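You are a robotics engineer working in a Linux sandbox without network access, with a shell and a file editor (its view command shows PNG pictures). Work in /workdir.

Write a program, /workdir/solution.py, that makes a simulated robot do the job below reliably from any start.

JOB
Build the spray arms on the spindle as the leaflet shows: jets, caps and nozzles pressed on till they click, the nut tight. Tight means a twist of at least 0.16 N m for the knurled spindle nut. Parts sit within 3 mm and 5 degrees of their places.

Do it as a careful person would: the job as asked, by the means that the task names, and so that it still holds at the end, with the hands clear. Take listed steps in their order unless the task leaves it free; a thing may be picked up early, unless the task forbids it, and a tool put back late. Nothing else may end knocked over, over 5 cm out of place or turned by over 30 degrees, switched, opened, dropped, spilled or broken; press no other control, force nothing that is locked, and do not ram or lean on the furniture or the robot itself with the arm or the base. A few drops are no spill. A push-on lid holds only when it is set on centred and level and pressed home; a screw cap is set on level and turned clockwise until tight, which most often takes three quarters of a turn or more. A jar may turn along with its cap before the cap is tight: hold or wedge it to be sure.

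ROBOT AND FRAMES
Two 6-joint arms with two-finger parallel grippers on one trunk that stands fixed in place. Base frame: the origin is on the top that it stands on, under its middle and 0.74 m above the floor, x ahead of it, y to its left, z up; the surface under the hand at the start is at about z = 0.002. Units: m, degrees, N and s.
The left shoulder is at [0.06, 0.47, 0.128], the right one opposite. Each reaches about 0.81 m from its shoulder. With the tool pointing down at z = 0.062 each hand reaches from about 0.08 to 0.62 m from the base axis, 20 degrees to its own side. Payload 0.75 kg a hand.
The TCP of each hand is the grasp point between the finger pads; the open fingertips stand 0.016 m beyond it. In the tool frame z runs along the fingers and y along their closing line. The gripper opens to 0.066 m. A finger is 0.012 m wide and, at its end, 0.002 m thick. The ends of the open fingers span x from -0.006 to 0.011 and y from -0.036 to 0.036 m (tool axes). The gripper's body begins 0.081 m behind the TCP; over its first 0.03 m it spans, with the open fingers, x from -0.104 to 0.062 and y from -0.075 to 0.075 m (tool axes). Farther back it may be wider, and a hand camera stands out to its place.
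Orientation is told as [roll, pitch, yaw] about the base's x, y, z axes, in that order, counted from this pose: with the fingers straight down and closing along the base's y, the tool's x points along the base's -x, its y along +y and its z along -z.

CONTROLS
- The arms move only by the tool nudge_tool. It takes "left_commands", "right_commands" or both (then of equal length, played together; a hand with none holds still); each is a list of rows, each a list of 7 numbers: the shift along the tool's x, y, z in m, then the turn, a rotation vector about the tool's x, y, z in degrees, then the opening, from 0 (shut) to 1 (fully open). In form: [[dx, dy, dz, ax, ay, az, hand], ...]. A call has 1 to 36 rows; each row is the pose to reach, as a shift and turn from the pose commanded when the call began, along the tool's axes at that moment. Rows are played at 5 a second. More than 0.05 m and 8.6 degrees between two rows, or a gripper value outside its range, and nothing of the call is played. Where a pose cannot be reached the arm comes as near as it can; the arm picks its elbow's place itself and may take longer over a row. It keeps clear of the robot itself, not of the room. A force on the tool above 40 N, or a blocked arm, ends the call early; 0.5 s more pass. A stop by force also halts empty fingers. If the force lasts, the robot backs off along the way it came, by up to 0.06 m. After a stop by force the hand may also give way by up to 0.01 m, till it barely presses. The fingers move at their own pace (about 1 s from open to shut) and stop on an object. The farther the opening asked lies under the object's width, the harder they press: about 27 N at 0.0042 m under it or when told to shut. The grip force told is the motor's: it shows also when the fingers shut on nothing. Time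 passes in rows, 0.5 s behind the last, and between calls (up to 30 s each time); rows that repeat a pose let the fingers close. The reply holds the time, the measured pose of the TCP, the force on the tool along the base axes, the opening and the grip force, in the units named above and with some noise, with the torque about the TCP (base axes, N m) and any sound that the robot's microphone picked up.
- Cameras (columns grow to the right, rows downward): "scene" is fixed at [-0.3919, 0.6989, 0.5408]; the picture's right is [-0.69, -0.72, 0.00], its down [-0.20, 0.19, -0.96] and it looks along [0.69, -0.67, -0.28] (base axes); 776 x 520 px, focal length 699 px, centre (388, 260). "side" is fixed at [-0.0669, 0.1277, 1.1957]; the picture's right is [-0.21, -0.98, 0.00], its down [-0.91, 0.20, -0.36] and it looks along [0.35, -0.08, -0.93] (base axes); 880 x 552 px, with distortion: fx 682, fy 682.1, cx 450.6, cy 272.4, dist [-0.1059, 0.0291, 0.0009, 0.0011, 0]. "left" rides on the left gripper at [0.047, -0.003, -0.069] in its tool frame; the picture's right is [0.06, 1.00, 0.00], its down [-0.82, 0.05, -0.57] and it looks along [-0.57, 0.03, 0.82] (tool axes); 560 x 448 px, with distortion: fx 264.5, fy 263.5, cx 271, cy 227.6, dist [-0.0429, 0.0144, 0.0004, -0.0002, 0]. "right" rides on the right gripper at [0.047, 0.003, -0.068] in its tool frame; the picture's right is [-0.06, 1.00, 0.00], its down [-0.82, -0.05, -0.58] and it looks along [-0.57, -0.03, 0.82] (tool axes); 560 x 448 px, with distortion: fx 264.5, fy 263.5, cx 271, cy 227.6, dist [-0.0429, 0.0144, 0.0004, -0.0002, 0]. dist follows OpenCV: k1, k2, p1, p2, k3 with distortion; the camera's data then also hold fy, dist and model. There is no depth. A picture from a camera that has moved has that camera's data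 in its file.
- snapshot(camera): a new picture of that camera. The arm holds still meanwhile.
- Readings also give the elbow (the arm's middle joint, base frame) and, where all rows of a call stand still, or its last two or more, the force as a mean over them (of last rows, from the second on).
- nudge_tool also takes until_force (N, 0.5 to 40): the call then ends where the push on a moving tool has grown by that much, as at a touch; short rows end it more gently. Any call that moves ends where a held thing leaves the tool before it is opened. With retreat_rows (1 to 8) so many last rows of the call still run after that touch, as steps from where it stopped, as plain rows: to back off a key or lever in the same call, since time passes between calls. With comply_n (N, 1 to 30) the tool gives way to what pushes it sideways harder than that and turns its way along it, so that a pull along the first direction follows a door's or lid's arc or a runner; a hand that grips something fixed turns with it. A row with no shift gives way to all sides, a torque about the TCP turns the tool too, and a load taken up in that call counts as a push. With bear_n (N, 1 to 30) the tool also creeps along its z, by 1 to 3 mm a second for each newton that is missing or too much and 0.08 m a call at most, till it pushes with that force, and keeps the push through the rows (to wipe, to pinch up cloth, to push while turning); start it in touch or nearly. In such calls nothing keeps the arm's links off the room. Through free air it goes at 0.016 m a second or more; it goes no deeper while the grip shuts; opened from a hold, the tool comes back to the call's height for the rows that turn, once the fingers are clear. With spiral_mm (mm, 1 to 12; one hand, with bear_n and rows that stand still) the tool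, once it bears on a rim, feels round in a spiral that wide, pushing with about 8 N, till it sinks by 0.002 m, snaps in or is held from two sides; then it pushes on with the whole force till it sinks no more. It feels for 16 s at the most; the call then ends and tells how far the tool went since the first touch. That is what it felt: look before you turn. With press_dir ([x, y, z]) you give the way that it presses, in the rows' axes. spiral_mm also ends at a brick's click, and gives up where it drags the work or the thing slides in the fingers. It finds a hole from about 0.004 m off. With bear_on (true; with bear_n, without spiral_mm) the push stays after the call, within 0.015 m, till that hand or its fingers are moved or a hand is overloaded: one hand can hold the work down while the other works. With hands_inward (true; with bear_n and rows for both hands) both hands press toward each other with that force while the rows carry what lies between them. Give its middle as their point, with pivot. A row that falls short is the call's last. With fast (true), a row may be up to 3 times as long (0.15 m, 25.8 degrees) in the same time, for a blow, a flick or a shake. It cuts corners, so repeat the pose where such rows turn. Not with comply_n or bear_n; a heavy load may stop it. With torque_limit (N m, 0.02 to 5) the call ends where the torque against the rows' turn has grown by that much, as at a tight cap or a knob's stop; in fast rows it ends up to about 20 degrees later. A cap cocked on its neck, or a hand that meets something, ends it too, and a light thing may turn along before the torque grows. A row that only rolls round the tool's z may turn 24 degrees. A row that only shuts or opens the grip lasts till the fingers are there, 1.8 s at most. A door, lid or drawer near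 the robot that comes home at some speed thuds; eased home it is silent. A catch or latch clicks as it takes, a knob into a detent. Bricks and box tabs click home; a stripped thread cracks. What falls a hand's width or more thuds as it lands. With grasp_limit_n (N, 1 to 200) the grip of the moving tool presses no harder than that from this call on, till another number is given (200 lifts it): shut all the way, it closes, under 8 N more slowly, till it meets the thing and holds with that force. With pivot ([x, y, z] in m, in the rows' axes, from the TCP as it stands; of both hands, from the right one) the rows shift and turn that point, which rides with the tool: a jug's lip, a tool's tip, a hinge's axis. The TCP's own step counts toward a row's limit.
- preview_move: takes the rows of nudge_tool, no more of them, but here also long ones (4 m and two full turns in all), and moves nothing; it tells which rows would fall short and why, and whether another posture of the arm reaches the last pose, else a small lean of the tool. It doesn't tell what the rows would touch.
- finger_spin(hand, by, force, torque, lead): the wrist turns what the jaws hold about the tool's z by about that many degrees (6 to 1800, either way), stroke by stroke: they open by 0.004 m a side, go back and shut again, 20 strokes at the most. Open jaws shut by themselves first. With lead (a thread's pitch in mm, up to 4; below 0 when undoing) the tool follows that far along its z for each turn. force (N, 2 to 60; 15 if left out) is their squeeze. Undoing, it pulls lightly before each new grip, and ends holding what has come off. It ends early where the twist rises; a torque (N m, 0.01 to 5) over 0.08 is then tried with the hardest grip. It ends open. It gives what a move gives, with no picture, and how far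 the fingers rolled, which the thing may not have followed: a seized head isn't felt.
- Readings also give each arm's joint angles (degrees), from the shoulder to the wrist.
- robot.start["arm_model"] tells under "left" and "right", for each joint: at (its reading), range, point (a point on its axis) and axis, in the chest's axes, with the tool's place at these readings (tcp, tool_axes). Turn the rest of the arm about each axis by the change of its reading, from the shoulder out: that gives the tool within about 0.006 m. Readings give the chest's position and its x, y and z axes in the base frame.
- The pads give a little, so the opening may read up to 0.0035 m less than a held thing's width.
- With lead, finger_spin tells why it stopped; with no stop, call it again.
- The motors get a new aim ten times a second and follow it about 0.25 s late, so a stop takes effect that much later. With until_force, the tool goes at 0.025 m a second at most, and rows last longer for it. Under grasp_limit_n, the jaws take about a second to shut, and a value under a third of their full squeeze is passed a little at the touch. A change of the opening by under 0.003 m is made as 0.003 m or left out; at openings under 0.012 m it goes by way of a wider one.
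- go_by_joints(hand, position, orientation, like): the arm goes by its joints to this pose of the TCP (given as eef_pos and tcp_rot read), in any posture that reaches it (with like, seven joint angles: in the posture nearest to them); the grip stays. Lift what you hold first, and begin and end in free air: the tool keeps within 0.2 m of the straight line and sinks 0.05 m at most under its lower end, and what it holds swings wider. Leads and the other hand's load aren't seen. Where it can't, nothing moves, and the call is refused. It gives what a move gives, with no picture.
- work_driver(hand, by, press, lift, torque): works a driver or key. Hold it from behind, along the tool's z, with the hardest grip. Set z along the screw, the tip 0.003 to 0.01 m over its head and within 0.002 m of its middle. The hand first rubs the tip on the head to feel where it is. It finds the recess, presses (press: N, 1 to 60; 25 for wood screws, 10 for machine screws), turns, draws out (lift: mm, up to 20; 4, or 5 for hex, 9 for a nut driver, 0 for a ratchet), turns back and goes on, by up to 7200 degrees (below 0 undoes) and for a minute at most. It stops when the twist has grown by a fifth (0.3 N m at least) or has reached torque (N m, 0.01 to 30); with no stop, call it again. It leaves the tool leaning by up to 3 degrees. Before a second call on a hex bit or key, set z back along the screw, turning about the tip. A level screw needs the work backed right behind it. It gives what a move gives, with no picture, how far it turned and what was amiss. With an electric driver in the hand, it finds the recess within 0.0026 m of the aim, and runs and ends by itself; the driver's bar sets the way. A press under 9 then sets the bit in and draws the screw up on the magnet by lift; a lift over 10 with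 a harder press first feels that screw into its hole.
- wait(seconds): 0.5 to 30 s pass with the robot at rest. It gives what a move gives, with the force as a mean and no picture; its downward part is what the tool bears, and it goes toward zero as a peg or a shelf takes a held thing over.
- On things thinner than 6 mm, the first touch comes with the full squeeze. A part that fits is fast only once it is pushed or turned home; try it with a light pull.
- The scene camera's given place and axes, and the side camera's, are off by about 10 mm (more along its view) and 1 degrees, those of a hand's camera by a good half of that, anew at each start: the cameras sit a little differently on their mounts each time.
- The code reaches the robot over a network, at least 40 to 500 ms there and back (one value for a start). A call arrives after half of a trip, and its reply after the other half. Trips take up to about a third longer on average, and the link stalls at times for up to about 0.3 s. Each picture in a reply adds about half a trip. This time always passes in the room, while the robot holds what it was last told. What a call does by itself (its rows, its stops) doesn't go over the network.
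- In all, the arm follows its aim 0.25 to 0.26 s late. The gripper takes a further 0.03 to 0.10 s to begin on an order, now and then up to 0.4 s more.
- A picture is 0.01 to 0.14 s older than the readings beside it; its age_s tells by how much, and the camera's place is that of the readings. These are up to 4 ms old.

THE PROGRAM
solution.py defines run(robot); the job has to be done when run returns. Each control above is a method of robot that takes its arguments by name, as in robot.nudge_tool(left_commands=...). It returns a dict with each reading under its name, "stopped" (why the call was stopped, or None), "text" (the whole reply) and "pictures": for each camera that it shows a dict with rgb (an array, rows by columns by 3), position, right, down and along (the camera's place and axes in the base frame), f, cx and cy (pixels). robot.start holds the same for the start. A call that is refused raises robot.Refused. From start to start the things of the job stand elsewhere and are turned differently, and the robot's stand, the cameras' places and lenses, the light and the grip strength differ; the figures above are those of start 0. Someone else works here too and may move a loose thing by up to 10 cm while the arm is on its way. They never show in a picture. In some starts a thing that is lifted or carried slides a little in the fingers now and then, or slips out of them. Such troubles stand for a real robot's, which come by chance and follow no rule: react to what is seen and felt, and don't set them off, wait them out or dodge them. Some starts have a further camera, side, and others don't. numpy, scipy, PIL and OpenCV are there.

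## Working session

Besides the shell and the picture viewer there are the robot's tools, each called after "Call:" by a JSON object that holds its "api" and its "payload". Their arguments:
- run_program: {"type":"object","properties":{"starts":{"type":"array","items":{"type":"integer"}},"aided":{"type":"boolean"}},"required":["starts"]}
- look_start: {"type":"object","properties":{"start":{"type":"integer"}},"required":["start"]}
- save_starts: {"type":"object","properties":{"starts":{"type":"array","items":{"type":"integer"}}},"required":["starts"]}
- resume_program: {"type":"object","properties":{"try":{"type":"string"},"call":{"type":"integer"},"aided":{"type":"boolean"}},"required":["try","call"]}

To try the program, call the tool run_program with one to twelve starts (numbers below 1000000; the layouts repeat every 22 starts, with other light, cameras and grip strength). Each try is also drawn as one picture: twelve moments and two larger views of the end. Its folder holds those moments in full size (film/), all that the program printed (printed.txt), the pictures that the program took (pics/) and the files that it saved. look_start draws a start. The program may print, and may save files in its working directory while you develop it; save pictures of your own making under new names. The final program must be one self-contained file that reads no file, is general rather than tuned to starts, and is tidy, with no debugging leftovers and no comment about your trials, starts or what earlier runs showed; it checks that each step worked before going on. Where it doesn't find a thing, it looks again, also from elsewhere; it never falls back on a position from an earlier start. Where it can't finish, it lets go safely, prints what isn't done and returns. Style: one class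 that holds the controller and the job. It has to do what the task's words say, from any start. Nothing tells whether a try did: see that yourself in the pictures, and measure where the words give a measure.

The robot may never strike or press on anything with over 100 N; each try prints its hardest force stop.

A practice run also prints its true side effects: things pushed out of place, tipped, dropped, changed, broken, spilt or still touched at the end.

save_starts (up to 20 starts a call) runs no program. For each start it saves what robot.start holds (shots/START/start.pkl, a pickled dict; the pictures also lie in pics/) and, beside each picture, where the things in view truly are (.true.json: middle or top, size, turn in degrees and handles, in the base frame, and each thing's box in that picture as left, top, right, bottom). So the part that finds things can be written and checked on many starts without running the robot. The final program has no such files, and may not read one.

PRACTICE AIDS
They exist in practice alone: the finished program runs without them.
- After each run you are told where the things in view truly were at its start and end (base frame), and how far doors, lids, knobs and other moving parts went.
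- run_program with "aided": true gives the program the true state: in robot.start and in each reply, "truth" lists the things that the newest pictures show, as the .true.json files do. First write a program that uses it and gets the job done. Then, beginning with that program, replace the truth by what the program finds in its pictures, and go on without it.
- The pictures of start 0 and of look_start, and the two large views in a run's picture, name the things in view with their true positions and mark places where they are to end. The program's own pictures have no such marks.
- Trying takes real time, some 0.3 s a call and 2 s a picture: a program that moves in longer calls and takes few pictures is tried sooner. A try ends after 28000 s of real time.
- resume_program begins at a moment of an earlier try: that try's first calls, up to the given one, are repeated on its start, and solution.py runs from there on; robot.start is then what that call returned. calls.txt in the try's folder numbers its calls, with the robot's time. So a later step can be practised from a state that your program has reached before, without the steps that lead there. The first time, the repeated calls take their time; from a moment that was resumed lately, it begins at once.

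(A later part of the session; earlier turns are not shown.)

```bash
cd /workdir; cat src/8_control.py
```

```text
class Builder:
    """Drives the right arm, finds the parts with its camera and builds them up."""

    def __init__(self, robot):
        self.robot = robot
        self.base, self.offsets, self.flex = np.eye(4), np.zeros(6), np.zeros(6)
        self.lags = np.array([[-0.14, -0.12, -0.94, -0.24, -0.26, -0.2], [0.1, -0.14, -0.08, 0.22, 0.25, 0.18]]) * DEG
        self.opening = FULL_OPENING
        self.clicks = 0
        self.note(robot.start)
        picture = robot.start["pictures"]["right"]
        axes = Rotation.from_matrix(np.array([picture["right"], picture["down"], picture["along"]]).T).as_matrix()
        self.mount = self.told_mount = inverse(self.tool) @ pose(picture["position"], axes)
        self.aim = self.joints
        self.stand, self.held = None, None  # the place of what is held is told in the tool's frame
        self.loose, self.stack, self.fixed, self.planned = [], [], [], []
        self.lost_at, self.failed_grips, self.faults = self.tips, [], []
        self.clutter, self.free_spots = ROBOT_BASES, np.zeros((0, 3))

    # ------------------------------------------------------------ state of the arm

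    def note(self, reply):
        """Take in the readings of a reply."""
        rotation = Rotation.from_euler("xyz", reply["right_tcp_rot"], degrees=True).as_matrix() @ DOWNWARD
        self.joints = joint_angles(pose(reply["right_eef_pos"], rotation))
        self.width = reply["right_gripper_width"]
        self.clicks += sum("snap" in line or "click" in line for line in reply["text"].splitlines() if line.startswith("heard"))
        self.reply = reply

    def true_pose(self, joints):
        return self.base @ chain(joints + self.offsets + self.flex * own_weight(joints))[0]

    def joints_for(self, tool):
        joints = joint_angles(inverse(self.base) @ tool) - self.offsets
        return joints - self.flex * own_weight(joints)

    def reaches(self, tool):
        joints = self.joints_for(tool)
        return np.all(joints > JOINT_RANGE[0]) and np.all(joints < JOINT_RANGE[1])

    @property
    def tool(self):
        return self.true_pose(self.joints)

    @property
    def tips(self):
        return carry(self.tool, TIPS)

    def friction_band(self, joints):
        """How far a joint's aim has to lead for the joint to turn backward, and forward."""
        band = self.lags.copy()
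        band[0, 1] -= 0.28 * DEG * own_weight(joints)[1]
        return band

    # ------------------------------------------------------------ moving

    def rows(self, aims):
        """The rows that lead to these joint aims."""
        shifts = [inverse(chain(self.aim)[0]) @ chain(aim)[0] for aim in aims]
        return np.array([[*shift[:3, 3], *turn_vector(shift[:3, :3]) / DEG, min(self.opening / FULL_OPENING, 1)] for shift in shifts]).tolist()

    def play(self, aims):
        """Lead the motors through these joint aims; False if the robot stopped the move."""
        steps = []
        for before, after in zip([self.aim] + aims, aims):
            step = inverse(chain(before)[0]) @ chain(after)[0]
            count = int(max(np.linalg.norm(step[:3, 3]) / (45 * MM), np.linalg.norm(turn_vector(step[:3, :3])) / (8 * DEG))) + 1
            steps += list(np.linspace(before, after, count + 1)[1:])
        while steps:
            batch, steps = steps[:36], steps[36:]
            self.note(self.robot.nudge_tool(right_commands=self.rows(batch)))
            self.aim = batch[-1]
            stopped = self.reply["stopped"] or "out of reach" in self.reply["text"]
            if self.held and not self.opening and not self.grips():
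                raise Trouble(f"the {self.held.kind.name} has slipped out of the fingers")
            if stopped:
                debug("STOP", stopped, self.reply["right_ft_force"])
                self.relax()
                return False
        return True

    def grips(self):
        return self.width > min(2 * self.held.kind.radius, self.held.kind.height) - 4 * MM

    def relax(self):
        """Set the motors' aim anew, so that the arm rests where it is."""
        self.aim = self.joints + self.friction_band(self.joints).mean(0)
        tool = chain(self.aim)[0]
        angles = Rotation.from_matrix(tool[:3, :3] @ DOWNWARD).as_euler("xyz", degrees=True)
        try:
            self.note(self.robot.go_by_joints(hand="right", position=tool[:3, 3].tolist(), orientation=angles.tolist(),
                                              like=self.reply["right_joint angles"]))
        except self.robot.Refused:
            debug("RELAX REFUSED")
            self.aim = self.joints

    def path(self, start, goal, pace):
        """Joint angles that take the fingers' ends along a straight line, easing in and out."""
        first, last = self.joints_for(start), self.joints_for(goal)
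        ends = carry(start, TIPS), carry(goal, TIPS)
        swing = max(np.abs(last - first).max(), np.linalg.norm(turn_vector(start[:3, :3].T @ goal[:3, :3])))
        count = int(1.25 * max(np.linalg.norm(ends[1] - ends[0]) / pace, swing / (7 * DEG))) + 1
        shares = np.arange(1, count + 1) / count
        result = []
        for share in shares - np.sin(2 * np.pi * shares) / (10 * np.pi):
            rotation = self.true_pose(first + share * (last - first))[:3, :3]
            result.append(self.joints_for(pose(ends[0] + share * (ends[1] - ends[0]) - rotation @ TIPS, rotation)))
        return result

    def move(self, *goals, pace=30 * MM):
        """Go through poses of the tool, leading each joint by what its friction and load take."""
        lead, joints, aims = self.aim - self.joints, self.joints, []
        for start, goal in zip((self.tool,) + goals, goals):
            for ahead in self.path(start, goal, pace):
                change, band = ahead - joints, self.friction_band(ahead)
                lead = lead + np.clip(np.abs(change) / (0.05 * DEG), 0, 1) * (np.where(change > 0, band[1], band[0]) - lead)
                joints = ahead
                aims.append(joints + lead)
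        if not self.play(aims):
            raise Trouble("the hand met something")
        for joint in np.flatnonzero(np.abs(change) > 0.3 * DEG):
            self.lags[int(change[joint] > 0), joint] += 0.1 * np.clip(joints[joint] - self.joints[joint], -0.5 * DEG, 0.5 * DEG)

    def settle(self, goal, within=1.5 * MM, pace=10 * MM):
        """Move, and correct till the fingers' ends are that near their goal."""
        for attempt in range(5):
            self.move(goal, pace=pace)
            gap = np.linalg.norm(self.tips - carry(goal, TIPS))
            if gap < within:
                return
            if attempt == 2:
                self.relax()
        if gap > within + 2.5 * MM:
            raise Trouble("the hand does not get to its place")

    def slopes(self, point):
        """How a point of the tool moves with each joint."""
        return self.base[:3, :3] @ point_slopes(self.joints + self.offsets, point)

    def miss(self, point, goal):
        """By how much a point of the tool would miss a goal if the shoulder alone lowered it."""
        gap, arc = goal - carry(self.tool, point), self.slopes(point)[:, 1]
        return (gap - arc * gap[2] / arc[2])[:2]

    def slacken(self):
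        """Aim waist, shoulder and elbow at where they are, so that their friction holds them."""
        band = self.friction_band(self.joints)
        lead = np.r_[band[:, 0].mean(), band[1, 1] - 0.4 * DEG, band[:, 2].mean()]
        self.play([np.r_[self.joints[:3] + lead, self.aim[3:]]])

    def trim(self, point, goal, within):
        """Bring a point of the tool over a goal with the wrist alone, shaking its joints free of their friction."""
        for _ in range(6):
            gap = self.miss(point, goal)
            if np.linalg.norm(gap) < within:
                return True
            slopes, band = self.slopes(point)[:2, 3:5], self.friction_band(self.joints)
            change = np.linalg.solve(slopes, gap)
            loose = np.r_[0, 0, 0, np.abs(change) * np.linalg.norm(slopes, axis=0) > 0.6 * within, 0]
            rest = np.where(loose, self.joints + band.mean(0) + np.r_[0, 0, 0, change, 0], self.aim)
            rest[1] = min(self.aim[1], self.joints[1] + band[1, 1] - 0.4 * DEG)
            self.play([rest + loose * swing * DEG for swing in (0.55, -0.45, 0.35, -0.27, 0.19, -0.1, 0)])
        return False

    def sink(self, depth):
        """Lower the hand with the shoulder alone, so that it keeps its line; True if something holds it up."""
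        lever, free = -self.slopes(TIPS)[2, 1], self.friction_band(self.joints)[1, 1]
        start, count = max(self.aim[1], self.joints[1] + free - 0.1 * DEG), int(depth / (2.6 * MM)) + 1
        aims = [np.r_[self.aim[0], start + depth * k / count / lever, self.aim[2:]] for k in range(1, count + 1)]
        self.play(aims + aims[-1:])
        return self.aim[1] - self.joints[1] - free > 0.5 * DEG

    def wiggle(self, angle):
        """Lead the fingers' ends round a small circle with the wrist."""
        self.play([self.aim + angle * np.r_[0, 0, 0, np.cos(phase), np.sin(phase), 0] for phase in np.arange(9) * 60 * DEG] + [self.aim])

    def bear(self, line, force):
        """Push with about that force (N) straight down the line through a pose; False if the robot stopped it."""
        joints = self.joints_for(lifted(line, self.tips[2] - carry(line, TIPS)[2]))
        band = self.friction_band(joints)
        aim = joints + band.mean(0) - force * self.slopes(TIPS)[2] / STIFFNESS
        aim[1] += (band[1, 1] - band[0, 1]) / 2
        return self.play([(self.aim + aim) / 2, aim, aim])

    def roll(self, angle, step, **limits):
        """Turn the last joint alone to an angle, by that much a row; False if the twist stopped it."""
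        count = min(int(abs(angle - self.aim[5]) / step) + 1, 36)
        rows = [[0, 0, 0, 0, 0, turned / DEG, min(self.opening / FULL_OPENING, 1)]
                for turned in np.linspace(0, angle - self.aim[5], count + 1)[1:].tolist()]
        self.note(self.robot.nudge_tool(right_commands=rows, **limits))
        self.aim = np.r_[self.aim[:5], angle]
        return not self.reply["stopped"]

    def set_fingers(self, opening):
        self.opening = opening
        self.play([self.aim])

    # ------------------------------------------------------------ looking

    def look(self):
        """A view through the hand's camera, once the arm has come to rest."""
        self.note(self.robot.wait(seconds=0.5))
        picture = self.robot.snapshot(camera="right")["pictures"]["right"]
        rgb = np.ascontiguousarray(picture["rgb"])
        lens = np.array([[picture["f"], 0, picture["cx"]], [0, picture.get("fy", picture["f"]), picture["cy"]], [0, 0, 1]])
        view = SimpleNamespace(rgb=rgb, lab=cv2.cvtColor(rgb.astype(np.float32) / 255, cv2.COLOR_RGB2Lab), lens=lens,
                               dist=np.array(picture.get("dist", np.zeros(5)), float), joints=self.joints, width=self.width)
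        self.placed(view)
        for solid in self.held.shape if self.held else ():
            blot(view.fingers, view, solid, self.tool @ self.held.place)
        view.fingers = cv2.dilate(view.fingers, np.ones((5, 5), np.uint8)) if self.held else view.fingers
        return view

    def placed(self, view):
        """Give a view its camera's place as it is known by now."""
        view.camera, view.fingers = self.true_pose(view.joints) @ self.mount, finger_mask(view, self.mount)
        return view

    def from_hand(self, view):
        """The view, told in the tool's frame."""
        return SimpleNamespace(**{**vars(view), "camera": self.mount, "fingers": finger_mask(view, self.mount)})
```

```bash
cd /workdir; cat src/9_job.py
```

```text
    def tour(self, stops, turned=0.0):
        """Views from stops of the survey, with the hand turned by some more degrees."""
        views, self.opening = [], FULL_OPENING
        for x, y, z, yaw, lean in stops:
            goal = hand_pose(np.array([x, y, z]), (yaw + turned) * DEG, lean * DEG)
            if self.stand is None:
                self.move(goal)
            else:
                self.travel(self.pulled_in(goal))
            views.append(self.look())
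        return views

    def calibrate(self, views):
        """Find the joints' offsets and the camera's seat with which the views agree; returns the points that they share."""
        matches = matched_rays(views)
        if not matches:
            return np.zeros((0, 3))
        doubt = np.r_[np.array([2, 2, 3, 3, 3, 0.1, 0.1, 0.7, 0.7, 0.7]) * DEG, [8 * MM] * 3]

        def cameras(state):
            state = state * doubt
            self.offsets, self.flex = np.r_[0, state[:5]], np.r_[0, state[5:7], 0, 0, 0]
            self.mount = pose(self.told_mount[:3, 3] + state[10:], turn(state[7:10]) @ self.told_mount[:3, :3])
            return np.array([self.true_pose(view.joints) @ self.mount for view in views])

        state, pixel = np.zeros(len(doubt)), 1 / views[0].lens[0, 0]
        for scale in np.geomspace(30, 0.4, 16):
            gaps = ray_gaps(cameras(state), *matches) / pixel
            slopes = np.array([ray_gaps(cameras(state + 1e-4 * unit), *matches) / pixel - gaps for unit in np.eye(len(state))]).T / 1e-4
            step = 0 * state
            for _ in range(3):
                pull = 1 / (1 + ((gaps + slopes @ step) / scale) ** 2) ** 2 / max(scale, 1) ** 2
                step = -np.linalg.solve(slopes.T @ (slopes * pull[:, None]) + np.eye(len(state)), slopes.T @ (pull * gaps) + state)
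            state += step
        return meeting_points(cameras(state), *matches)

    def get_bearings(self):
        """Calibrate, find the stand and level the frame by it, then find all else."""
        views = []
        for turned in (0, 20, -20):
            views += self.tour(SURVEY, turned)
            points = self.calibrate(views)
            views = [self.placed(view) for view in views]
            found = sightings(views, bench_picture(views, []), STAND, [])
            if len(points) > 1000 and found and found[0][0] > SURE:
                break
        else:
            raise Trouble("the stand is not to be seen")
        place = found[0][1]
        place = fit_shape(nearest_views(views, carry(place, 0.05 * UP), 16), STAND.shape, place, doubts(2, 2, 2, 1, 1), (3, 2, 1.5))[0]
        self.stand = thing(STAND, pose(place[:3, 3] * [1, 1, 0], turn(wrapped(heading(place), np.pi) * UP)))
        self.base = self.stand.place @ inverse(place @ pose(rotation=turn((heading(self.stand.place) - heading(place)) * UP)))
        views = [self.placed(view) for view in views]
        self.fixed = [self.stand] + leaflet(carry(self.base, points))
        self.planned = [thing(kind, self.on_spindle(seat_height(k), kind.yaw), fitted_shape(kind, kind.fittings))
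                        for k, kind in enumerate(STACK) if kind.stubs]
        picture = self.take_stock(views, KINDS)
        self.clutter = np.vstack([ROBOT_BASES, clutter(picture, cloud(self.fixed + self.loose))])
        self.free_spots = plain_cells(picture, self.stand.place[:3, 3])
        debug("stand", self.stand.place, self.offsets / DEG, self.mount[:3, 3] / MM, [kind.name for kind in KINDS if self.missing(kind)].__repr__())

    def missing(self, kind):
        """How many parts of a kind are not accounted for."""
        kinds = [item.kind for item in self.loose + self.stack] + [used for item in self.stack for used in item.fittings.values()]
        return kind.count - sum(other is kind for other in kinds)

    def take_stock(self, views, kinds, fallen=False):
        """Add the missing parts that the views show to the loose things; returns the picture of the bench."""
        covers = self.fixed + self.stack
        picture = bench_picture(views, covers)
        for kind in kinds:
            for score, place in sightings(views, picture, kind, covers, fallen) if self.missing(kind) else ():
                part = thing(kind, place)
                alone = all(flat_distance(middle(part), middle(other)) > 0.7 * (kind.radius + other.kind.radius) for other in self.loose)
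                if score > SURE and alone and self.missing(kind):
                    self.loose.append(part)
                    debug("found", kind.name, score, place)
        return picture

    def search(self, kind):
        """Look for the missing parts of a kind, first where one was last missed, then all over the bench and from other sides."""
        around = sorted(SURVEY, key=lambda stop: flat_distance(stop, self.lost_at))[:7]
        for stops, turned in (([stop for stop in SURVEY if stop in around], 0), (SURVEY, 0), (SURVEY, -35)):
            if self.missing(kind):
                self.take_stock(self.tour(stops, turned), [kind], fallen=True)

    # ------------------------------------------------------------ planning moves

    def obstacles(self, *without):
        return np.vstack([self.clutter, cloud([item for item in self.fixed + self.stack + self.loose
                                               if not any(item is other for other in without)])])

    def room(self, points, tool, opening):
        """How far arm, hand and load keep from the points at this pose."""
        gap = min(hand_gap(points, tool, opening), forearm_gap(points, self.joints_for(tool)))
        if self.held:
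            gap = min(gap, block_gap(carry(inverse(tool @ self.held.place), points), self.held.points.min(0), self.held.points.max(0)))
        return gap

    def pulled_in(self, tool):
        """The pose, shifted toward the shoulder as far as it takes to reach it."""
        inward = (SHOULDER - tool[:3, 3]) * [1, 1, 0]
        poses = (pose(share * inward) @ tool for share in np.arange(0, 0.4, 0.01))
        return next((near for near in poses if self.reaches(near)), tool)

    def at_level(self, tool, level):
        return self.pulled_in(lifted(tool, level - carry(tool, TIPS)[2]))

    def travel(self, goal):
        """Go up, across and down to a pose, no higher than it takes to keep clear."""
        points, opening = self.obstacles(), self.width if self.held else max(self.opening, self.width)
        lowest, upright_gap, routes = max(self.tips[2], carry(goal, TIPS)[2]), 1.0, []
        for level in [lowest] + [level for level in np.arange(0.07, 0.28, 0.025) if level > lowest]:
            ends = [self.at_level(end, level) for end in (self.tool, goal)]
            way = [ends[0]] + [self.true_pose(joints) for joints in self.path(*ends, 15 * MM)]
            gaps = [self.room(points, tool, opening) for tool in way]
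            upright_gap = min(upright_gap, gaps[0], gaps[-1])
            by_base = min(flat_distance(carry(tool, TIPS), SHOULDER) for tool in way) < 0.19
            gap = min(min(gaps), upright_gap + 12 * MM, level - 0.1 if by_base else 1.0)
            routes.append((gap - 0.02 * level, ends))
            if gap > 14 * MM:
                break
        gap, ends = max(routes, key=lambda route: route[0])
        if gap < -5 * MM:
            raise Trouble("there is no free way for the hand")
        stops = [self.tool] + ends + [goal]
        self.move(*[stop for before, stop in zip(stops, stops[1:]) if np.abs(stop - before).max() > 1e-4] or [goal])

    def clear_of_robot(self, way):
        """Whether the robot's own check lets the hand come down through these poses, with a little to spare."""
        inward = min(((base - way[0][:3, 3]) * [1, 1, 0] for base in (SHOULDER, UP)), key=np.linalg.norm)
        if np.linalg.norm(inward) > 0.24:
            return True
        ends = [self.at_level(end, 0.2) for end in (self.tool, way[0])]
        aims = [self.joints_for(ends[0])] + self.path(*ends, 1.0)[::-1][::3][::-1]
        aims += [self.joints_for(pose(0.04 * inward) @ tool) for tool in way[::-1]]
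        return "short" not in self.robot.preview_move(right_commands=self.rows(aims))["text"]

    def best_choice(self, choices, opening, *without):
        """Of (cost, pose of the tool, ...) choices, the cheapest once tight room on the way down counts too; or None."""
        points = self.obstacles(*without)
        queue = sorted((choice[0], k, False) for k, choice in enumerate(choices))
        while queue:
            cost, k, weighed = heapq.heappop(queue)
            way = [lifted(choices[k][1], height * MM) for height in (0, 15, 30, 45)]
            if weighed and self.clear_of_robot(way):
                return cost, *choices[k][1:]
            if not weighed and self.reaches(way[0]) and self.reaches(way[-1]):
                near = points[np.linalg.norm(points - way[0][:3, 3], axis=1) < 0.5]
                gap = min(min(hand_gap(near, step, opening) for step in way), forearm_gap(near, self.joints_for(way[0])))
                failures = sum(np.abs(way[0] - other)[:3].max(0) @ [1, 1, 1, 20] < 0.7 for other in self.failed_grips)
                if gap > -1 * MM:
                    heapq.heappush(queue, (cost + max(0, 7 - gap / MM) ** 2 + 3 * failures, k, True))
        return None

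    def grip_pose(self, part, yaw, lean):
        """The tool's pose for taking a part; the nut is held on the wrist's own axis."""
        rotation, centre = hand_pose(UP, yaw, lean)[:3, :3], middle(part)
        if tilt(part.place) < 45 * DEG:
            centre = carry(part.place, (part.kind.grip + 4 * MM + 2 * MM * abs(np.sin(lean))) * UP)
        return pose(centre - rotation @ (PADS * [part.kind is not NUT, 1, 1]), rotation)

    def plan_grip(self, part):
        """Yaw, lean and opening for taking a part; a fallen one is taken with the lean that helps most to stand it up."""
        kind, axis, upright = part.kind, part.place[:3, 2], tilt(part.place) < 45 * DEG
        yaws = np.arange(-170, 181, 10) * DEG
        if kind.stubs:
            ways = [(heading(part.place) + side, lean * DEG) for side in (-np.pi, 0, np.pi) for lean in range(0, 36, 5)]
        elif upright:
            ways = [(yaw, lean * DEG) for yaw in yaws for lean in (0, 12, 20, 28, 35, 40, 45, -12, -22)]
        else:
            yaws = yaws if tilt(part.place) > 135 * DEG else [np.arctan2(-axis[1], -axis[0])]
            ways = [(yaw, lean * DEG) for yaw in yaws for lean in (45, 38, 30, 15, 0)]
            ways += [(wrapped(yaw + np.pi), -lean * DEG) for yaw in yaws for lean in (35, 28, 15, 0)]
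        choices = [(abs(yaw) / (30 * DEG) + (8 * (lean != 0) + abs(lean) / (3 * DEG) if upright else 45 - abs(lean) / DEG),
                    self.grip_pose(part, yaw, lean), yaw, lean) for yaw, lean in ways]
        plans = []
        for extra, spare in ((0, 16 * MM), (5, 9 * MM)):
            best = None if plans and plans[0][0] < extra else self.best_choice(choices, 2 * kind.radius + spare, part)
            if best:
                plans.append((best[0] + extra, *best[2:], 2 * kind.radius + spare))
        if not plans:
            raise Trouble(f"the {kind.name} is out of reach")
        return min(plans)[1:]

    # ------------------------------------------------------------ taking and setting down

    def forget(self, part):
        self.loose, self.lost_at = [item for item in self.loose if item is not part], middle(part)

    def pick(self, part):
        """Take a loose part, looking at it all the way down."""
        kind = part.kind
        yaw, lean, self.opening = self.plan_grip(part)
        debug("pick", kind.name, part.place, yaw / DEG, lean / DEG, self.opening / MM)
        self.failed_grips.append(self.grip_pose(part, yaw, lean))
        self.travel(lifted(self.grip_pose(part, yaw, lean), 45 * MM))
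        views, covers, doubt = [], self.fixed + self.stack, doubts(1, 1, 1, tilt=2, yaw=1)
        for height, within in ((22 * MM, 2.5 * MM), (0.0, 1.2 * MM), (None, None)):
            views.append(self.look())
            if len(views) == 1:
                place, score = locate(views, kind, part.place, 10 * MM, covers)
            else:
                place, score = fit_shape(views[-1:], kind.shape, part.place, doubt, (3, 2, 1.5), covers)
            debug("  seen", score, place)
            if score < (0.4 if len(views) == 1 else 0.3):
                self.forget(part)
                raise Trouble(f"the {kind.name} is no longer where it was")
            if kind.stubs or 45 * DEG < tilt(place) < 135 * DEG:
                yaw += wrapped(heading(place) - heading(part.place))
            part.place = fit_shape(views, kind.shape, place, doubt, (2, 1.5), covers)[0]
            if height is not None:
                self.settle(lifted(self.grip_pose(part, yaw, lean), height), within)
        debug("  at grip", (self.tips - carry(self.grip_pose(part, yaw, lean), TIPS)) / MM)
        self.set_fingers(0)
        self.forget(part)
        if abs(self.width - 2 * kind.radius) > 4 * MM:
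            raise Trouble(f"the fingers missed the {kind.name}")
        part.home, part.gripped, part.shifted = part.place, centred_in_fingers(kind, inverse(self.tool) @ part.place), False
        part.place, self.held = part.gripped, part
        self.move(lifted(self.tool, 35 * MM), pace=15 * MM)
        self.check_grip(self.look())
        self.failed_grips.pop()

    def check_grip(self, view):
        """See how the held part sits between the fingers, and whether it has slid or tipped there."""
        held, view = self.held, self.from_hand(view)
        doubt = np.array([1 * MM, 1 * MM, 1 * MM, 0.7 * DEG, 3 * DEG, (2 if held.kind.stubs else 0.01) * DEG])

        def fit(angle, slide):
            start = pose(PADS + slide * MM * UP, turn([0, angle * DEG, 0])) @ pose(-PADS) @ held.gripped
            place, share = fit_shape([view], held.shape, start, doubt, (4, 2.5, 1.5, 1.5))
            return share - 0.002 * abs(angle) - 0.004 * abs(slide), place

        share, held.place = fit(0, 0)
        change = inverse(held.gripped) @ held.place
        if share < (0.42 if held.kind.stubs else 0.6) or np.linalg.norm(change[:2, 3]) > 1.6 * MM or abs(change[2, 3]) > 2 * MM:
            fits = [fit(angle, slide) for angle in (0, -10, 10, -22, 22, -36, 36) for slide in (0, 2, -2, 4, 6, 9)]
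            share, place = max(fits, key=lambda result: result[0])
            debug("  SHIFT", share, (place[:3, 3] - held.gripped[:3, 3]) / MM, place[:3, 2] / DEG)
            if share < 0.3:
                held.place = held.gripped
                raise Trouble(f"the {held.kind.name} does not sit right in the fingers")
            held.shifted |= np.linalg.norm(place[:3, 3] - held.gripped[:3, 3]) > 2 * MM
            held.place = held.gripped = place
        debug("  held", share, held.place[:3, 3] / MM, held.place[:3, 2] / DEG, self.width / MM)

    def sits_straight(self):
        held = self.held
        return bool(held.kind.stubs) or (not held.shifted and tilt(pose(rotation=DOWNWARD) @ held.place) < 5.5 * DEG
< truncated lines 252-339 >
...)
        yaws = [yaw for yaw in (kind.yaw, kind.yaw - np.pi) if self.reaches(self.holding_at(self.on_spindle(SPINDLE_TOP + 30 * MM, yaw)))]
        if not yaws:
            raise Trouble(f"the {kind.name} sits too slanted in the fingers")
        yaw = yaws[0]
        self.travel(self.holding_at(self.on_spindle(SPINDLE_TOP + 18 * MM, yaw)))
        for height, within in ((9 * MM, 2 * MM), (4 * MM, 0.9 * MM)):
            self.check_grip(self.look())
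            self.settle(self.holding_at(self.on_spindle(SPINDLE_TOP + height, yaw)), within)
        tips_over_foot = self.tips[2] - (self.tool @ self.held.place)[2, 3]
        lowest = max(seat + 3 * MM, SPINDLE_TOP - 83 * MM - tips_over_foot)
        for height in [height for height in (SPINDLE_TOP - 8 * MM, SHAFT_TOP - 9 * MM) if height > lowest] + [lowest]:
            self.move(self.holding_at(self.on_spindle(height, yaw)), pace=8 * MM)
            debug("  down", ((self.tool @ self.held.place)[:3, 3] - self.on_spindle(height)[:3, 3]) / MM, self.reply["right_ft_force"])
            if (self.tool @ self.held.place)[2, 3] > height + 5 * MM:
                raise Trouble(f"the {kind.name} catches on the spindle")
        part = self.let_go(13 * MM)
        self.lost_at = middle(part)
        self.move(lifted(self.tool, SPINDLE_TOP + 20 * MM - self.tips[2]), pace=20 * MM)
        for side in (0, 50, -50):
            if side:
                self.travel(hand_pose(self.on_spindle(SPINDLE_TOP + 25 * MM)[:3, 3], side * DEG))
            place, share = fit_shape([self.look()], kind.shape, self.on_spindle(seat, yaw),
                                     doubts(0.7, 0.7, 2, yaw=3 if kind.stubs else 0.01), (5, 3, 2, 1.5), self.fixed + self.stack)
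            debug("  on spindle", share, (place[:3, 3] - self.on_spindle(seat)[:3, 3]) / MM, heading(place) / DEG)
            if share > 0.4 and place[2, 3] < seat + 4 * MM:
                part.place = self.on_spindle(seat, heading(place) - heading(self.stand.place))
                self.stack.append(part)
                return
        raise Trouble(f"the {kind.name} is not on its seat")

    def track(self, arm, view):
        """Follow a mounted arm's turn in a view; returns its exact place."""
        covers = [self.stand] + [item for item in self.stack if item is not arm]
        for span in (12 * DEG, 90 * DEG):
            start = swing_shape(view, arm.shape, arm.place, span, covers)
            place, share = fit_shape([view], arm.shape, start, doubts(0.6, 0.6, 0.4, tilt=0.3, yaw=1), (2.5, 2, 1.5), covers)
            debug("  track", share, place)
            if share > (0.55 if span < 45 * DEG else 0.35):
                arm.place = pose(arm.place[:3, 3], turn(heading(place) * UP))
                return place
        raise Trouble(f"the {arm.kind.name} is not to be seen on the spindle")

    def find_stub(self, arm, y, view):
        """The middle of a stub's top."""
        place, share = fit_shape([view], arm.kind.stubs[y], self.track(arm, view), doubts(0.4, 0.4, 0.05), (2, 1.5, 1.5))
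        debug("  stub", share, carry(place, [0, y, arm.kind.stub_top]) / MM)
        return carry(place, [0, y, arm.kind.stub_top])

    def lower_onto(self, point, target, depth):
        """Lower a point of the tool onto a target till it is that much deeper or meets resistance; returns how deep it got."""
        self.slacken()
        for _ in range(14):
            if carry(self.tool, point)[2] > target[2] + 1.5 * MM:
                self.trim(point, target, 0.3 * MM)
            lag = self.sink(2.5 * MM)
            debug("  sink", (carry(self.tool, point) - target) / MM, lag / MM, self.reply["right_ft_force"][2])
            if lag > 4 * MM or carry(self.tool, point)[2] < target[2] - depth:
                break
        return target[2] - carry(self.tool, point)[2]

    def bear_till_click(self):
        """Push harder step by step, then ease off; returns whether it clicked, and how low the fingers' ends got."""
        clicks, lowest, line = self.clicks, 1.0, self.tool
        for force in range(6, 31, 4):
            going = self.bear(line, force) and self.tips[2] > carry(line, TIPS)[2] - 9 * MM
            lowest = min(lowest, self.tips[2])
            debug("  bear", force, self.tips / MM, self.reply["right_ft_force"][2], self.clicks - clicks)
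            if self.clicks > clicks or not going:
                break
        self.bear(line, -2)
        return self.clicks > clicks, lowest

    def press(self, arm_kind, y):
        """Press the leaflet's part onto a stub of an arm till it clicks."""
        arm, kind = self.mounted(arm_kind), arm_kind.fittings[y]
        self.fetch(kind)
        stub = carry(arm.place, [0, y, arm_kind.stub_top])
        yaws = wrapped(heading(arm.place), np.pi / 2) + np.array([-90, 0, 90]) * DEG
        choices = [(abs(yaw), self.holding_at(pose(stub - 10 * MM * UP, turn(yaw * UP))), turn(yaw * UP)) for yaw in yaws]
        best = self.best_choice(choices, self.width + 7 * MM, arm)
        if not best:
            raise Trouble(f"there is no room to press the {kind.name} on")
        debug("press", kind.name, y / MM, best[0], best[1])
        self.travel(self.holding_at(pose(stub + 25 * MM * UP, best[2])))
        for _ in range(3):
            views = []
            for height in (14 * MM, 5 * MM, None):
                views.append(self.look())
                self.check_grip(views[-1])
                if not self.sits_straight():
                    raise Trouble(f"the {kind.name} has shifted in the fingers")
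                stub = self.find_stub(arm, y, views)
                if height:
                    self.settle(self.holding_at(pose(stub + height * UP, best[2])))
            clicks = self.clicks
            if self.lower_onto(self.held.place[:3, 3], stub, 6 * MM) > 3 * MM:
                break
            debug("  MISSED")
            self.move(lifted(self.tool, 25 * MM), pace=8 * MM)
        else:
            raise Trouble(f"the {kind.name} does not go onto its stub")
        tips_over_foot = self.tips[2] - (self.tool @ self.held.place)[2, 3]
        clicked, lowest = (True, 0.0) if self.clicks > clicks else self.bear_till_click()
        debug("  depth", clicked, (lowest - tips_over_foot - stub[2]) / MM)
        if not clicked and lowest - tips_over_foot > stub[2] - 5 * MM:
            raise Trouble(f"the {kind.name} jams on its stub")
        self.let_go(7 * MM)
        fittings = {**arm.fittings, y: kind}
        vars(arm).update(vars(thing(arm_kind, arm.place, fitted_shape(arm_kind, fittings))), fittings=fittings)
        self.move(lifted(self.tool, 35 * MM), pace=12 * MM)
        if not clicked:
            self.press_on_top(arm, y)

    def press_on_top(self, arm, y):
        """Press a part that sits on its stub home with the shut fingers."""
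        kind = arm.fittings[y]
        self.opening = 0
        top = carry(self.track(arm, [self.look()]), [0, y, arm.kind.bar.z1 + 2 * MM + kind.height])
        self.settle(hand_pose(top + 6 * MM * UP, heading(self.tool)))
        self.lower_onto(TIPS, top, 2 * MM)
        if not self.bear_till_click()[0]:
            self.faults.append(f"a {kind.name} has not clicked")
        self.move(lifted(self.tool, 25 * MM), pace=12 * MM)

    def align(self, kind):
        """Turn an arm to the leaflet's direction, with the fingers astride it."""
        arm, width = self.mounted(kind), 2 * kind.bar.a

        def astride(side, quarter, turned):
            place = arm.place @ pose(rotation=turn(-turned * UP))
            return hand_pose(carry(place, [0, side * 0.68 * kind.bar.b, 0.4 * kind.bar.z1]), heading(place) + quarter)

        for _ in range(5):
            self.opening = FULL_OPENING
            self.travel(hand_pose(carry(self.stand.place, [-0.02, 0, SPINDLE_TOP + 50 * MM])))
            self.track(arm, [self.look()])
            error = wrapped(heading(arm.place) - heading(self.stand.place) - kind.yaw, np.pi)
            debug("align", kind.name, error / DEG)
            if abs(error) < 1.8 * DEG:
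                return
            error = np.clip(error, -30 * DEG, 30 * DEG)
            ways = [(side, quarter) for side in (-1, 1) for quarter in (-np.pi / 2, np.pi / 2) if self.reaches(astride(side, quarter, error))]
            best = self.best_choice([(0, astride(*way, 0), way) for way in ways], width + 14 * MM, arm)
            if not best:
                break
            _, tool, way = best
            self.opening = width + 14 * MM
            self.travel(lifted(tool, 40 * MM))
            self.settle(tool)
            self.set_fingers(width + 1.5 * MM)
            self.move(*[astride(*way, turned) for turned in np.linspace(0, error, int(abs(error) / (8 * DEG)) + 2)[1:]], pace=4 * MM)
            self.settle(astride(*way, error), 1 * MM, 3 * MM)
            self.set_fingers(width + 14 * MM)
            arm.place = arm.place @ pose(rotation=turn(-error * UP))
            self.move(lifted(self.tool, 40 * MM), pace=12 * MM)
        raise Trouble(f"the {kind.name} is not in line")

    def set_nut(self):
        """Set the nut level on the thread and start it."""
        self.fetch(NUT)
        self.travel(self.holding_at(self.on_spindle(SPINDLE_TOP + 18 * MM)))
        for height in (9 * MM, 5 * MM):
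            self.check_grip(self.look())
            if not self.sits_straight():
                raise Trouble("the spindle nut has shifted in the fingers")
            self.settle(self.holding_at(self.on_spindle(SPINDLE_TOP + height)))
        if self.lower_onto(self.held.place[:3, 3], self.on_spindle(SPINDLE_TOP)[:3, 3], 8 * MM) < 2.5 * MM:
            raise Trouble("the spindle nut does not go onto the thread")
        self.roll(165 * DEG, 15 * DEG, torque_limit=0.22)
        self.relax()
        self.stack.append(self.let_go(12 * MM))

    def grip_nut(self):
        """Wind the wrist back and take the nut on the spindle anew; returns its height."""
        nut = self.stack[-1]
        self.opening = 2 * NUT.radius + 12 * MM
        if flat_distance(self.tips, middle(nut)) > 10 * MM:
            self.travel(lifted(self.grip_pose(nut, 0.0, 0.0), 30 * MM))
        for angle in (-150, -90, -150):
            self.roll(angle * DEG, 22 * DEG)
            place, share = fit_shape([self.look()], NUT.shape, self.on_spindle(nut.place[2, 3]), doubts(1, 1, 2), (6, 4, 2, 1.5))
            debug("  nut", share, place)
            if share > 0.4:
                nut.place = place
                self.settle(self.grip_pose(nut, heading(self.tool), 0.0), 1.2 * MM)
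                self.set_fingers(0)
                return place[2, 3]
        self.lost_at = middle(self.stack.pop())
        raise Trouble("the spindle nut is not to be seen on the spindle")

    def twist_tight(self):
        """Twist on in small steps; True if the nut takes a firm twist twice running."""
        self.relax()
        firm = 0
        while self.aim[5] < 168 * DEG and firm < 2:
            self.roll(self.aim[5] + 3 * DEG, 5 * DEG)
            firm = firm + 1 if self.reply["right_torque"][2] > 0.36 else 0
            debug("  twist", self.joints[5] / DEG, (self.aim[5] - self.joints[5]) / DEG, self.reply["right_torque"][2])
        return firm == 2

    def take_nut_off(self):
        self.note(self.robot.finger_spin(hand="right", by=-720, force=25, lead=-1.25))
        self.opening = 0
        self.relax()
        self.set_fingers(0)
        nut = self.stack.pop()
        nut.place = nut.gripped = centred_in_fingers(NUT, inverse(self.tool) @ nut.place)
        self.held = nut

    def screw_nut(self):
        """Turn the nut on, stroke by stroke, till it stands on the shaft's shoulder and takes the twist."""
        if self.missing(NUT) or self.stack[-1].kind is not NUT:
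            self.set_nut()
        heights = []
        for _ in range(16):
            heights.append(self.grip_nut())
            low = heights[-1] < max(SHAFT_TOP + 3 * MM, heights[0] - 4 * MM)
            if not low and len(heights) > 3 and heights[-4] - heights[-1] < 1 * MM:
                self.take_nut_off()
                raise Trouble("the spindle nut does not run down the thread")
            free = self.roll(150 * DEG, (9 if low else 20) * DEG, torque_limit=0.18) and self.reply["right_torque"][2] < 0.2
            debug("  stroke", free, self.joints[5] / DEG, self.reply["right_torque"][2])
            tight = low and not free and self.twist_tight()
            self.relax()
            self.set_fingers(2 * NUT.radius + 12 * MM)
            if tight:
                self.move(lifted(self.tool, 45 * MM), pace=15 * MM)
                return
        raise Trouble("the spindle nut does not get tight")

    # ------------------------------------------------------------ the job

    def steps(self):
        """The leaflet's steps, each with its name."""
        steps = [("find the stand and the parts", self.get_bearings), ("make room for the arms", self.make_room)]
        for kind in STACK:
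            steps.append((f"put a {kind.name} on the spindle", partial(self.thread, kind)))
            if kind.stubs:
                steps += [(f"press a {part.name} onto the {kind.name}", partial(self.press, kind, y)) for y, part in kind.fittings.items()]
        steps.append(("screw the nut tight", self.screw_nut))
        return steps + [(f"line up the {kind.name}", partial(self.align, kind)) for kind in (WASH_ARM, RINSE_ARM)]

    def back_off(self):
        """Get the hand up and empty."""
        self.relax()
        if self.held and not self.grips():
            self.lost_at, self.held = self.tips, None
        if not self.held:
            self.set_fingers(min(self.width + 10 * MM, FULL_OPENING))
        by_spindle = self.stand is not None and flat_distance(self.tips, self.stand.place[:3, 3]) < 30 * MM
        self.move(self.at_level(self.tool, max(self.tips[2] + 30 * MM, by_spindle * (SPINDLE_TOP + 45 * MM))), pace=12 * MM)
        if self.held:
            self.set_down()

    def attempt(self, step, tries=8):
        """Do a step, backing off and trying again after a trouble; True if it worked."""
        for tried in range(tries):
            try:
                if tried:
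                    self.back_off()
                step()
                return True
            except (Trouble, self.robot.Refused) as trouble:
                print(f"Trouble: {trouble}")
                debug("TROUBLE", trouble)
        return False

    def withdraw(self):
        if self.held:
            self.back_off()
        if self.stand:
            self.travel(hand_pose(np.array([0.28, -0.44, 0.26])))

    def build(self):
        self.relax()
        steps = self.steps()
        while steps and self.attempt(steps[0][1]):
            steps.pop(0)
        self.attempt(self.withdraw, 3)
        left = self.faults + [name for name, _ in steps]
        print("Not done: " + "; ".join(left) if left else "The spray arms are built.")


def run(robot):
    Builder(robot).build()
```

```bash
cd /workdir; sed -n 245,345p src/9_job.py
```

```text
            held.shifted |= np.linalg.norm(place[:3, 3] - held.gripped[:3, 3]) > 2 * MM
            held.place = held.gripped = place
        debug("  held", share, held.place[:3, 3] / MM, held.place[:3, 2] / DEG, self.width / MM)

    def sits_straight(self):
        held = self.held
        return bool(held.kind.stubs) or (not held.shifted and tilt(pose(rotation=DOWNWARD) @ held.place) < 5.5 * DEG
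                                         and abs(held.place[2, 3] - TIPS[2] - held.kind.grip) < 3.5 * MM)

    def holding_at(self, place):
        """The tool's pose that gives the held part this place."""
        return place @ inverse(self.held.place)

    def let_go(self, spare):
        part, self.held = self.held, None
        self.set_fingers(min(self.width + spare, FULL_OPENING))
        part.place = self.tool @ part.place
        return part

    def ways_to_set_down(self):
        """For one free spot after the other, the (cost, pose of the tool) choices that leave the held part there."""
        held = self.held
        if held.kind.stubs:
            yield [(0, self.holding_at(held.home @ pose(0.5 * MM * UP, turn(side * UP)))) for side in (0, np.pi)]
            return
        points = np.vstack([self.obstacles(), cloud(self.planned)])
        spots = self.free_spots[cKDTree(points[:, :2]).query(self.free_spots[:, :2])[0] > held.kind.radius + 25 * MM]
        spots = sorted(spots, key=lambda spot: flat_distance(spot, self.tips) + 2 * abs(flat_distance(spot, SHOULDER) - 0.35))
        slant = np.arctan2(-held.place[0, 2], -held.place[2, 2])
        lean = np.clip(slant if abs(slant) < 100 * DEG else slant - np.sign(slant) * np.pi / 2, -32 * DEG, 42 * DEG)
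        for spot in spots[::4]:
            if self.reaches(hand_pose(spot + 0.05 * UP)) and hand_gap(points, hand_pose(spot), 2 * held.kind.radius + 16 * MM) > 12 * MM:
                choices = []
                for yaw in np.arange(-90, 151, 30) * DEG:
                    tool = hand_pose(spot, yaw, lean)
                    part = carry(tool @ held.place, held.points)
                    lowest = min(part[:, 2].min(), carry(tool, TIPS + [[-5 * MM, 0, 0], [5 * MM, 0, 0]])[:, 2].min() - 1 * MM)
                    choices.append((abs(yaw), pose([*(spot - part.mean(0))[:2], 0.5 * MM - lowest]) @ tool))
                yield choices

    def set_down(self):
        """Leave the held part on a free spot of the mat, as upright as the hand can."""
        kind = self.held.kind
        bests = (self.best_choice(choices, self.width + 12 * MM) for choices in self.ways_to_set_down())
        tool = next((best[1] for best in bests if best and (best[0] < 3 or kind.stubs)), None)
        if tool is None:
            raise Trouble(f"there is no free spot for the {kind.name}")
        debug("set down", tool @ self.held.place, tool)
        self.travel(lifted(tool, 25 * MM))
        self.settle(lifted(tool, 6 * MM))
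        self.move(tool, pace=3 * MM)
        part = self.let_go(12 * MM)
        self.lost_at = middle(part)
        self.move(lifted(self.tool, 40 * MM), pace=15 * MM)
        spot, view = middle(part) * [1, 1, 0], self.look()
        ways = [pose(spot, turn(heading(part.place) * UP))] + (ways_to_lie(kind, spot) if tilt(part.place) > 10 * DEG else [])
        part.place, score = max((locate([view], kind, way, 12 * MM, []) for way in ways), key=lambda result: result[1])
        debug("  left", score, part.place)
        if score > 0.4:
            self.loose.append(part)

    def fetch(self, kind):
        """Get a part of that kind into the hand, sitting straight in the fingers."""
        for _ in range(5):
            self.search(kind)
            parts = [item for item in self.loose if item.kind is kind]
            if not parts:
                raise Trouble(f"no {kind.name} is to be seen")
            self.pick(parts[-1])
            if self.sits_straight():
                return
            self.set_down()
        raise Trouble(f"the {kind.name} will not sit straight in the fingers")

    def make_room(self):
        """Move aside the parts that the hand could no longer take straight once the arms are on the spindle."""
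        for part in list(self.loose):
            points = cloud([self.stand] + self.planned[:1 + (part.kind in (NOZZLE, WASHER, NUT))])
            tools = (self.grip_pose(part, yaw * DEG, 0.0) for yaw in range(-120, 181, 20))
            if not part.kind.stubs and all(hand_gap(points, tool, 2 * part.kind.radius + 16 * MM) < 10 * MM for tool in tools):
                self.pick(part)
                self.set_down()

    # ------------------------------------------------------------ building

    def on_spindle(self, height, yaw=0.0):
        return self.stand.place @ pose(height * UP, turn(yaw * UP))

    def mounted(self, kind):
        return next(item for item in self.stack if item.kind is kind)

    def thread(self, kind):
        """Slide a part down the spindle onto the stack."""
        seat = seat_height(len(self.stack))
        self.fetch(kind)
        yaws = [yaw for yaw in (kind.yaw, kind.yaw - np.pi) if self.reaches(self.holding_at(self.on_spindle(SPINDLE_TOP + 30 * MM, yaw)))]
        if not yaws:
            raise Trouble(f"the {kind.name} sits too slanted in the fingers")
        yaw = yaws[0]
        self.travel(self.holding_at(self.on_spindle(SPINDLE_TOP + 18 * MM, yaw)))
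        for height, within in ((9 * MM, 2 * MM), (4 * MM, 0.9 * MM)):
```

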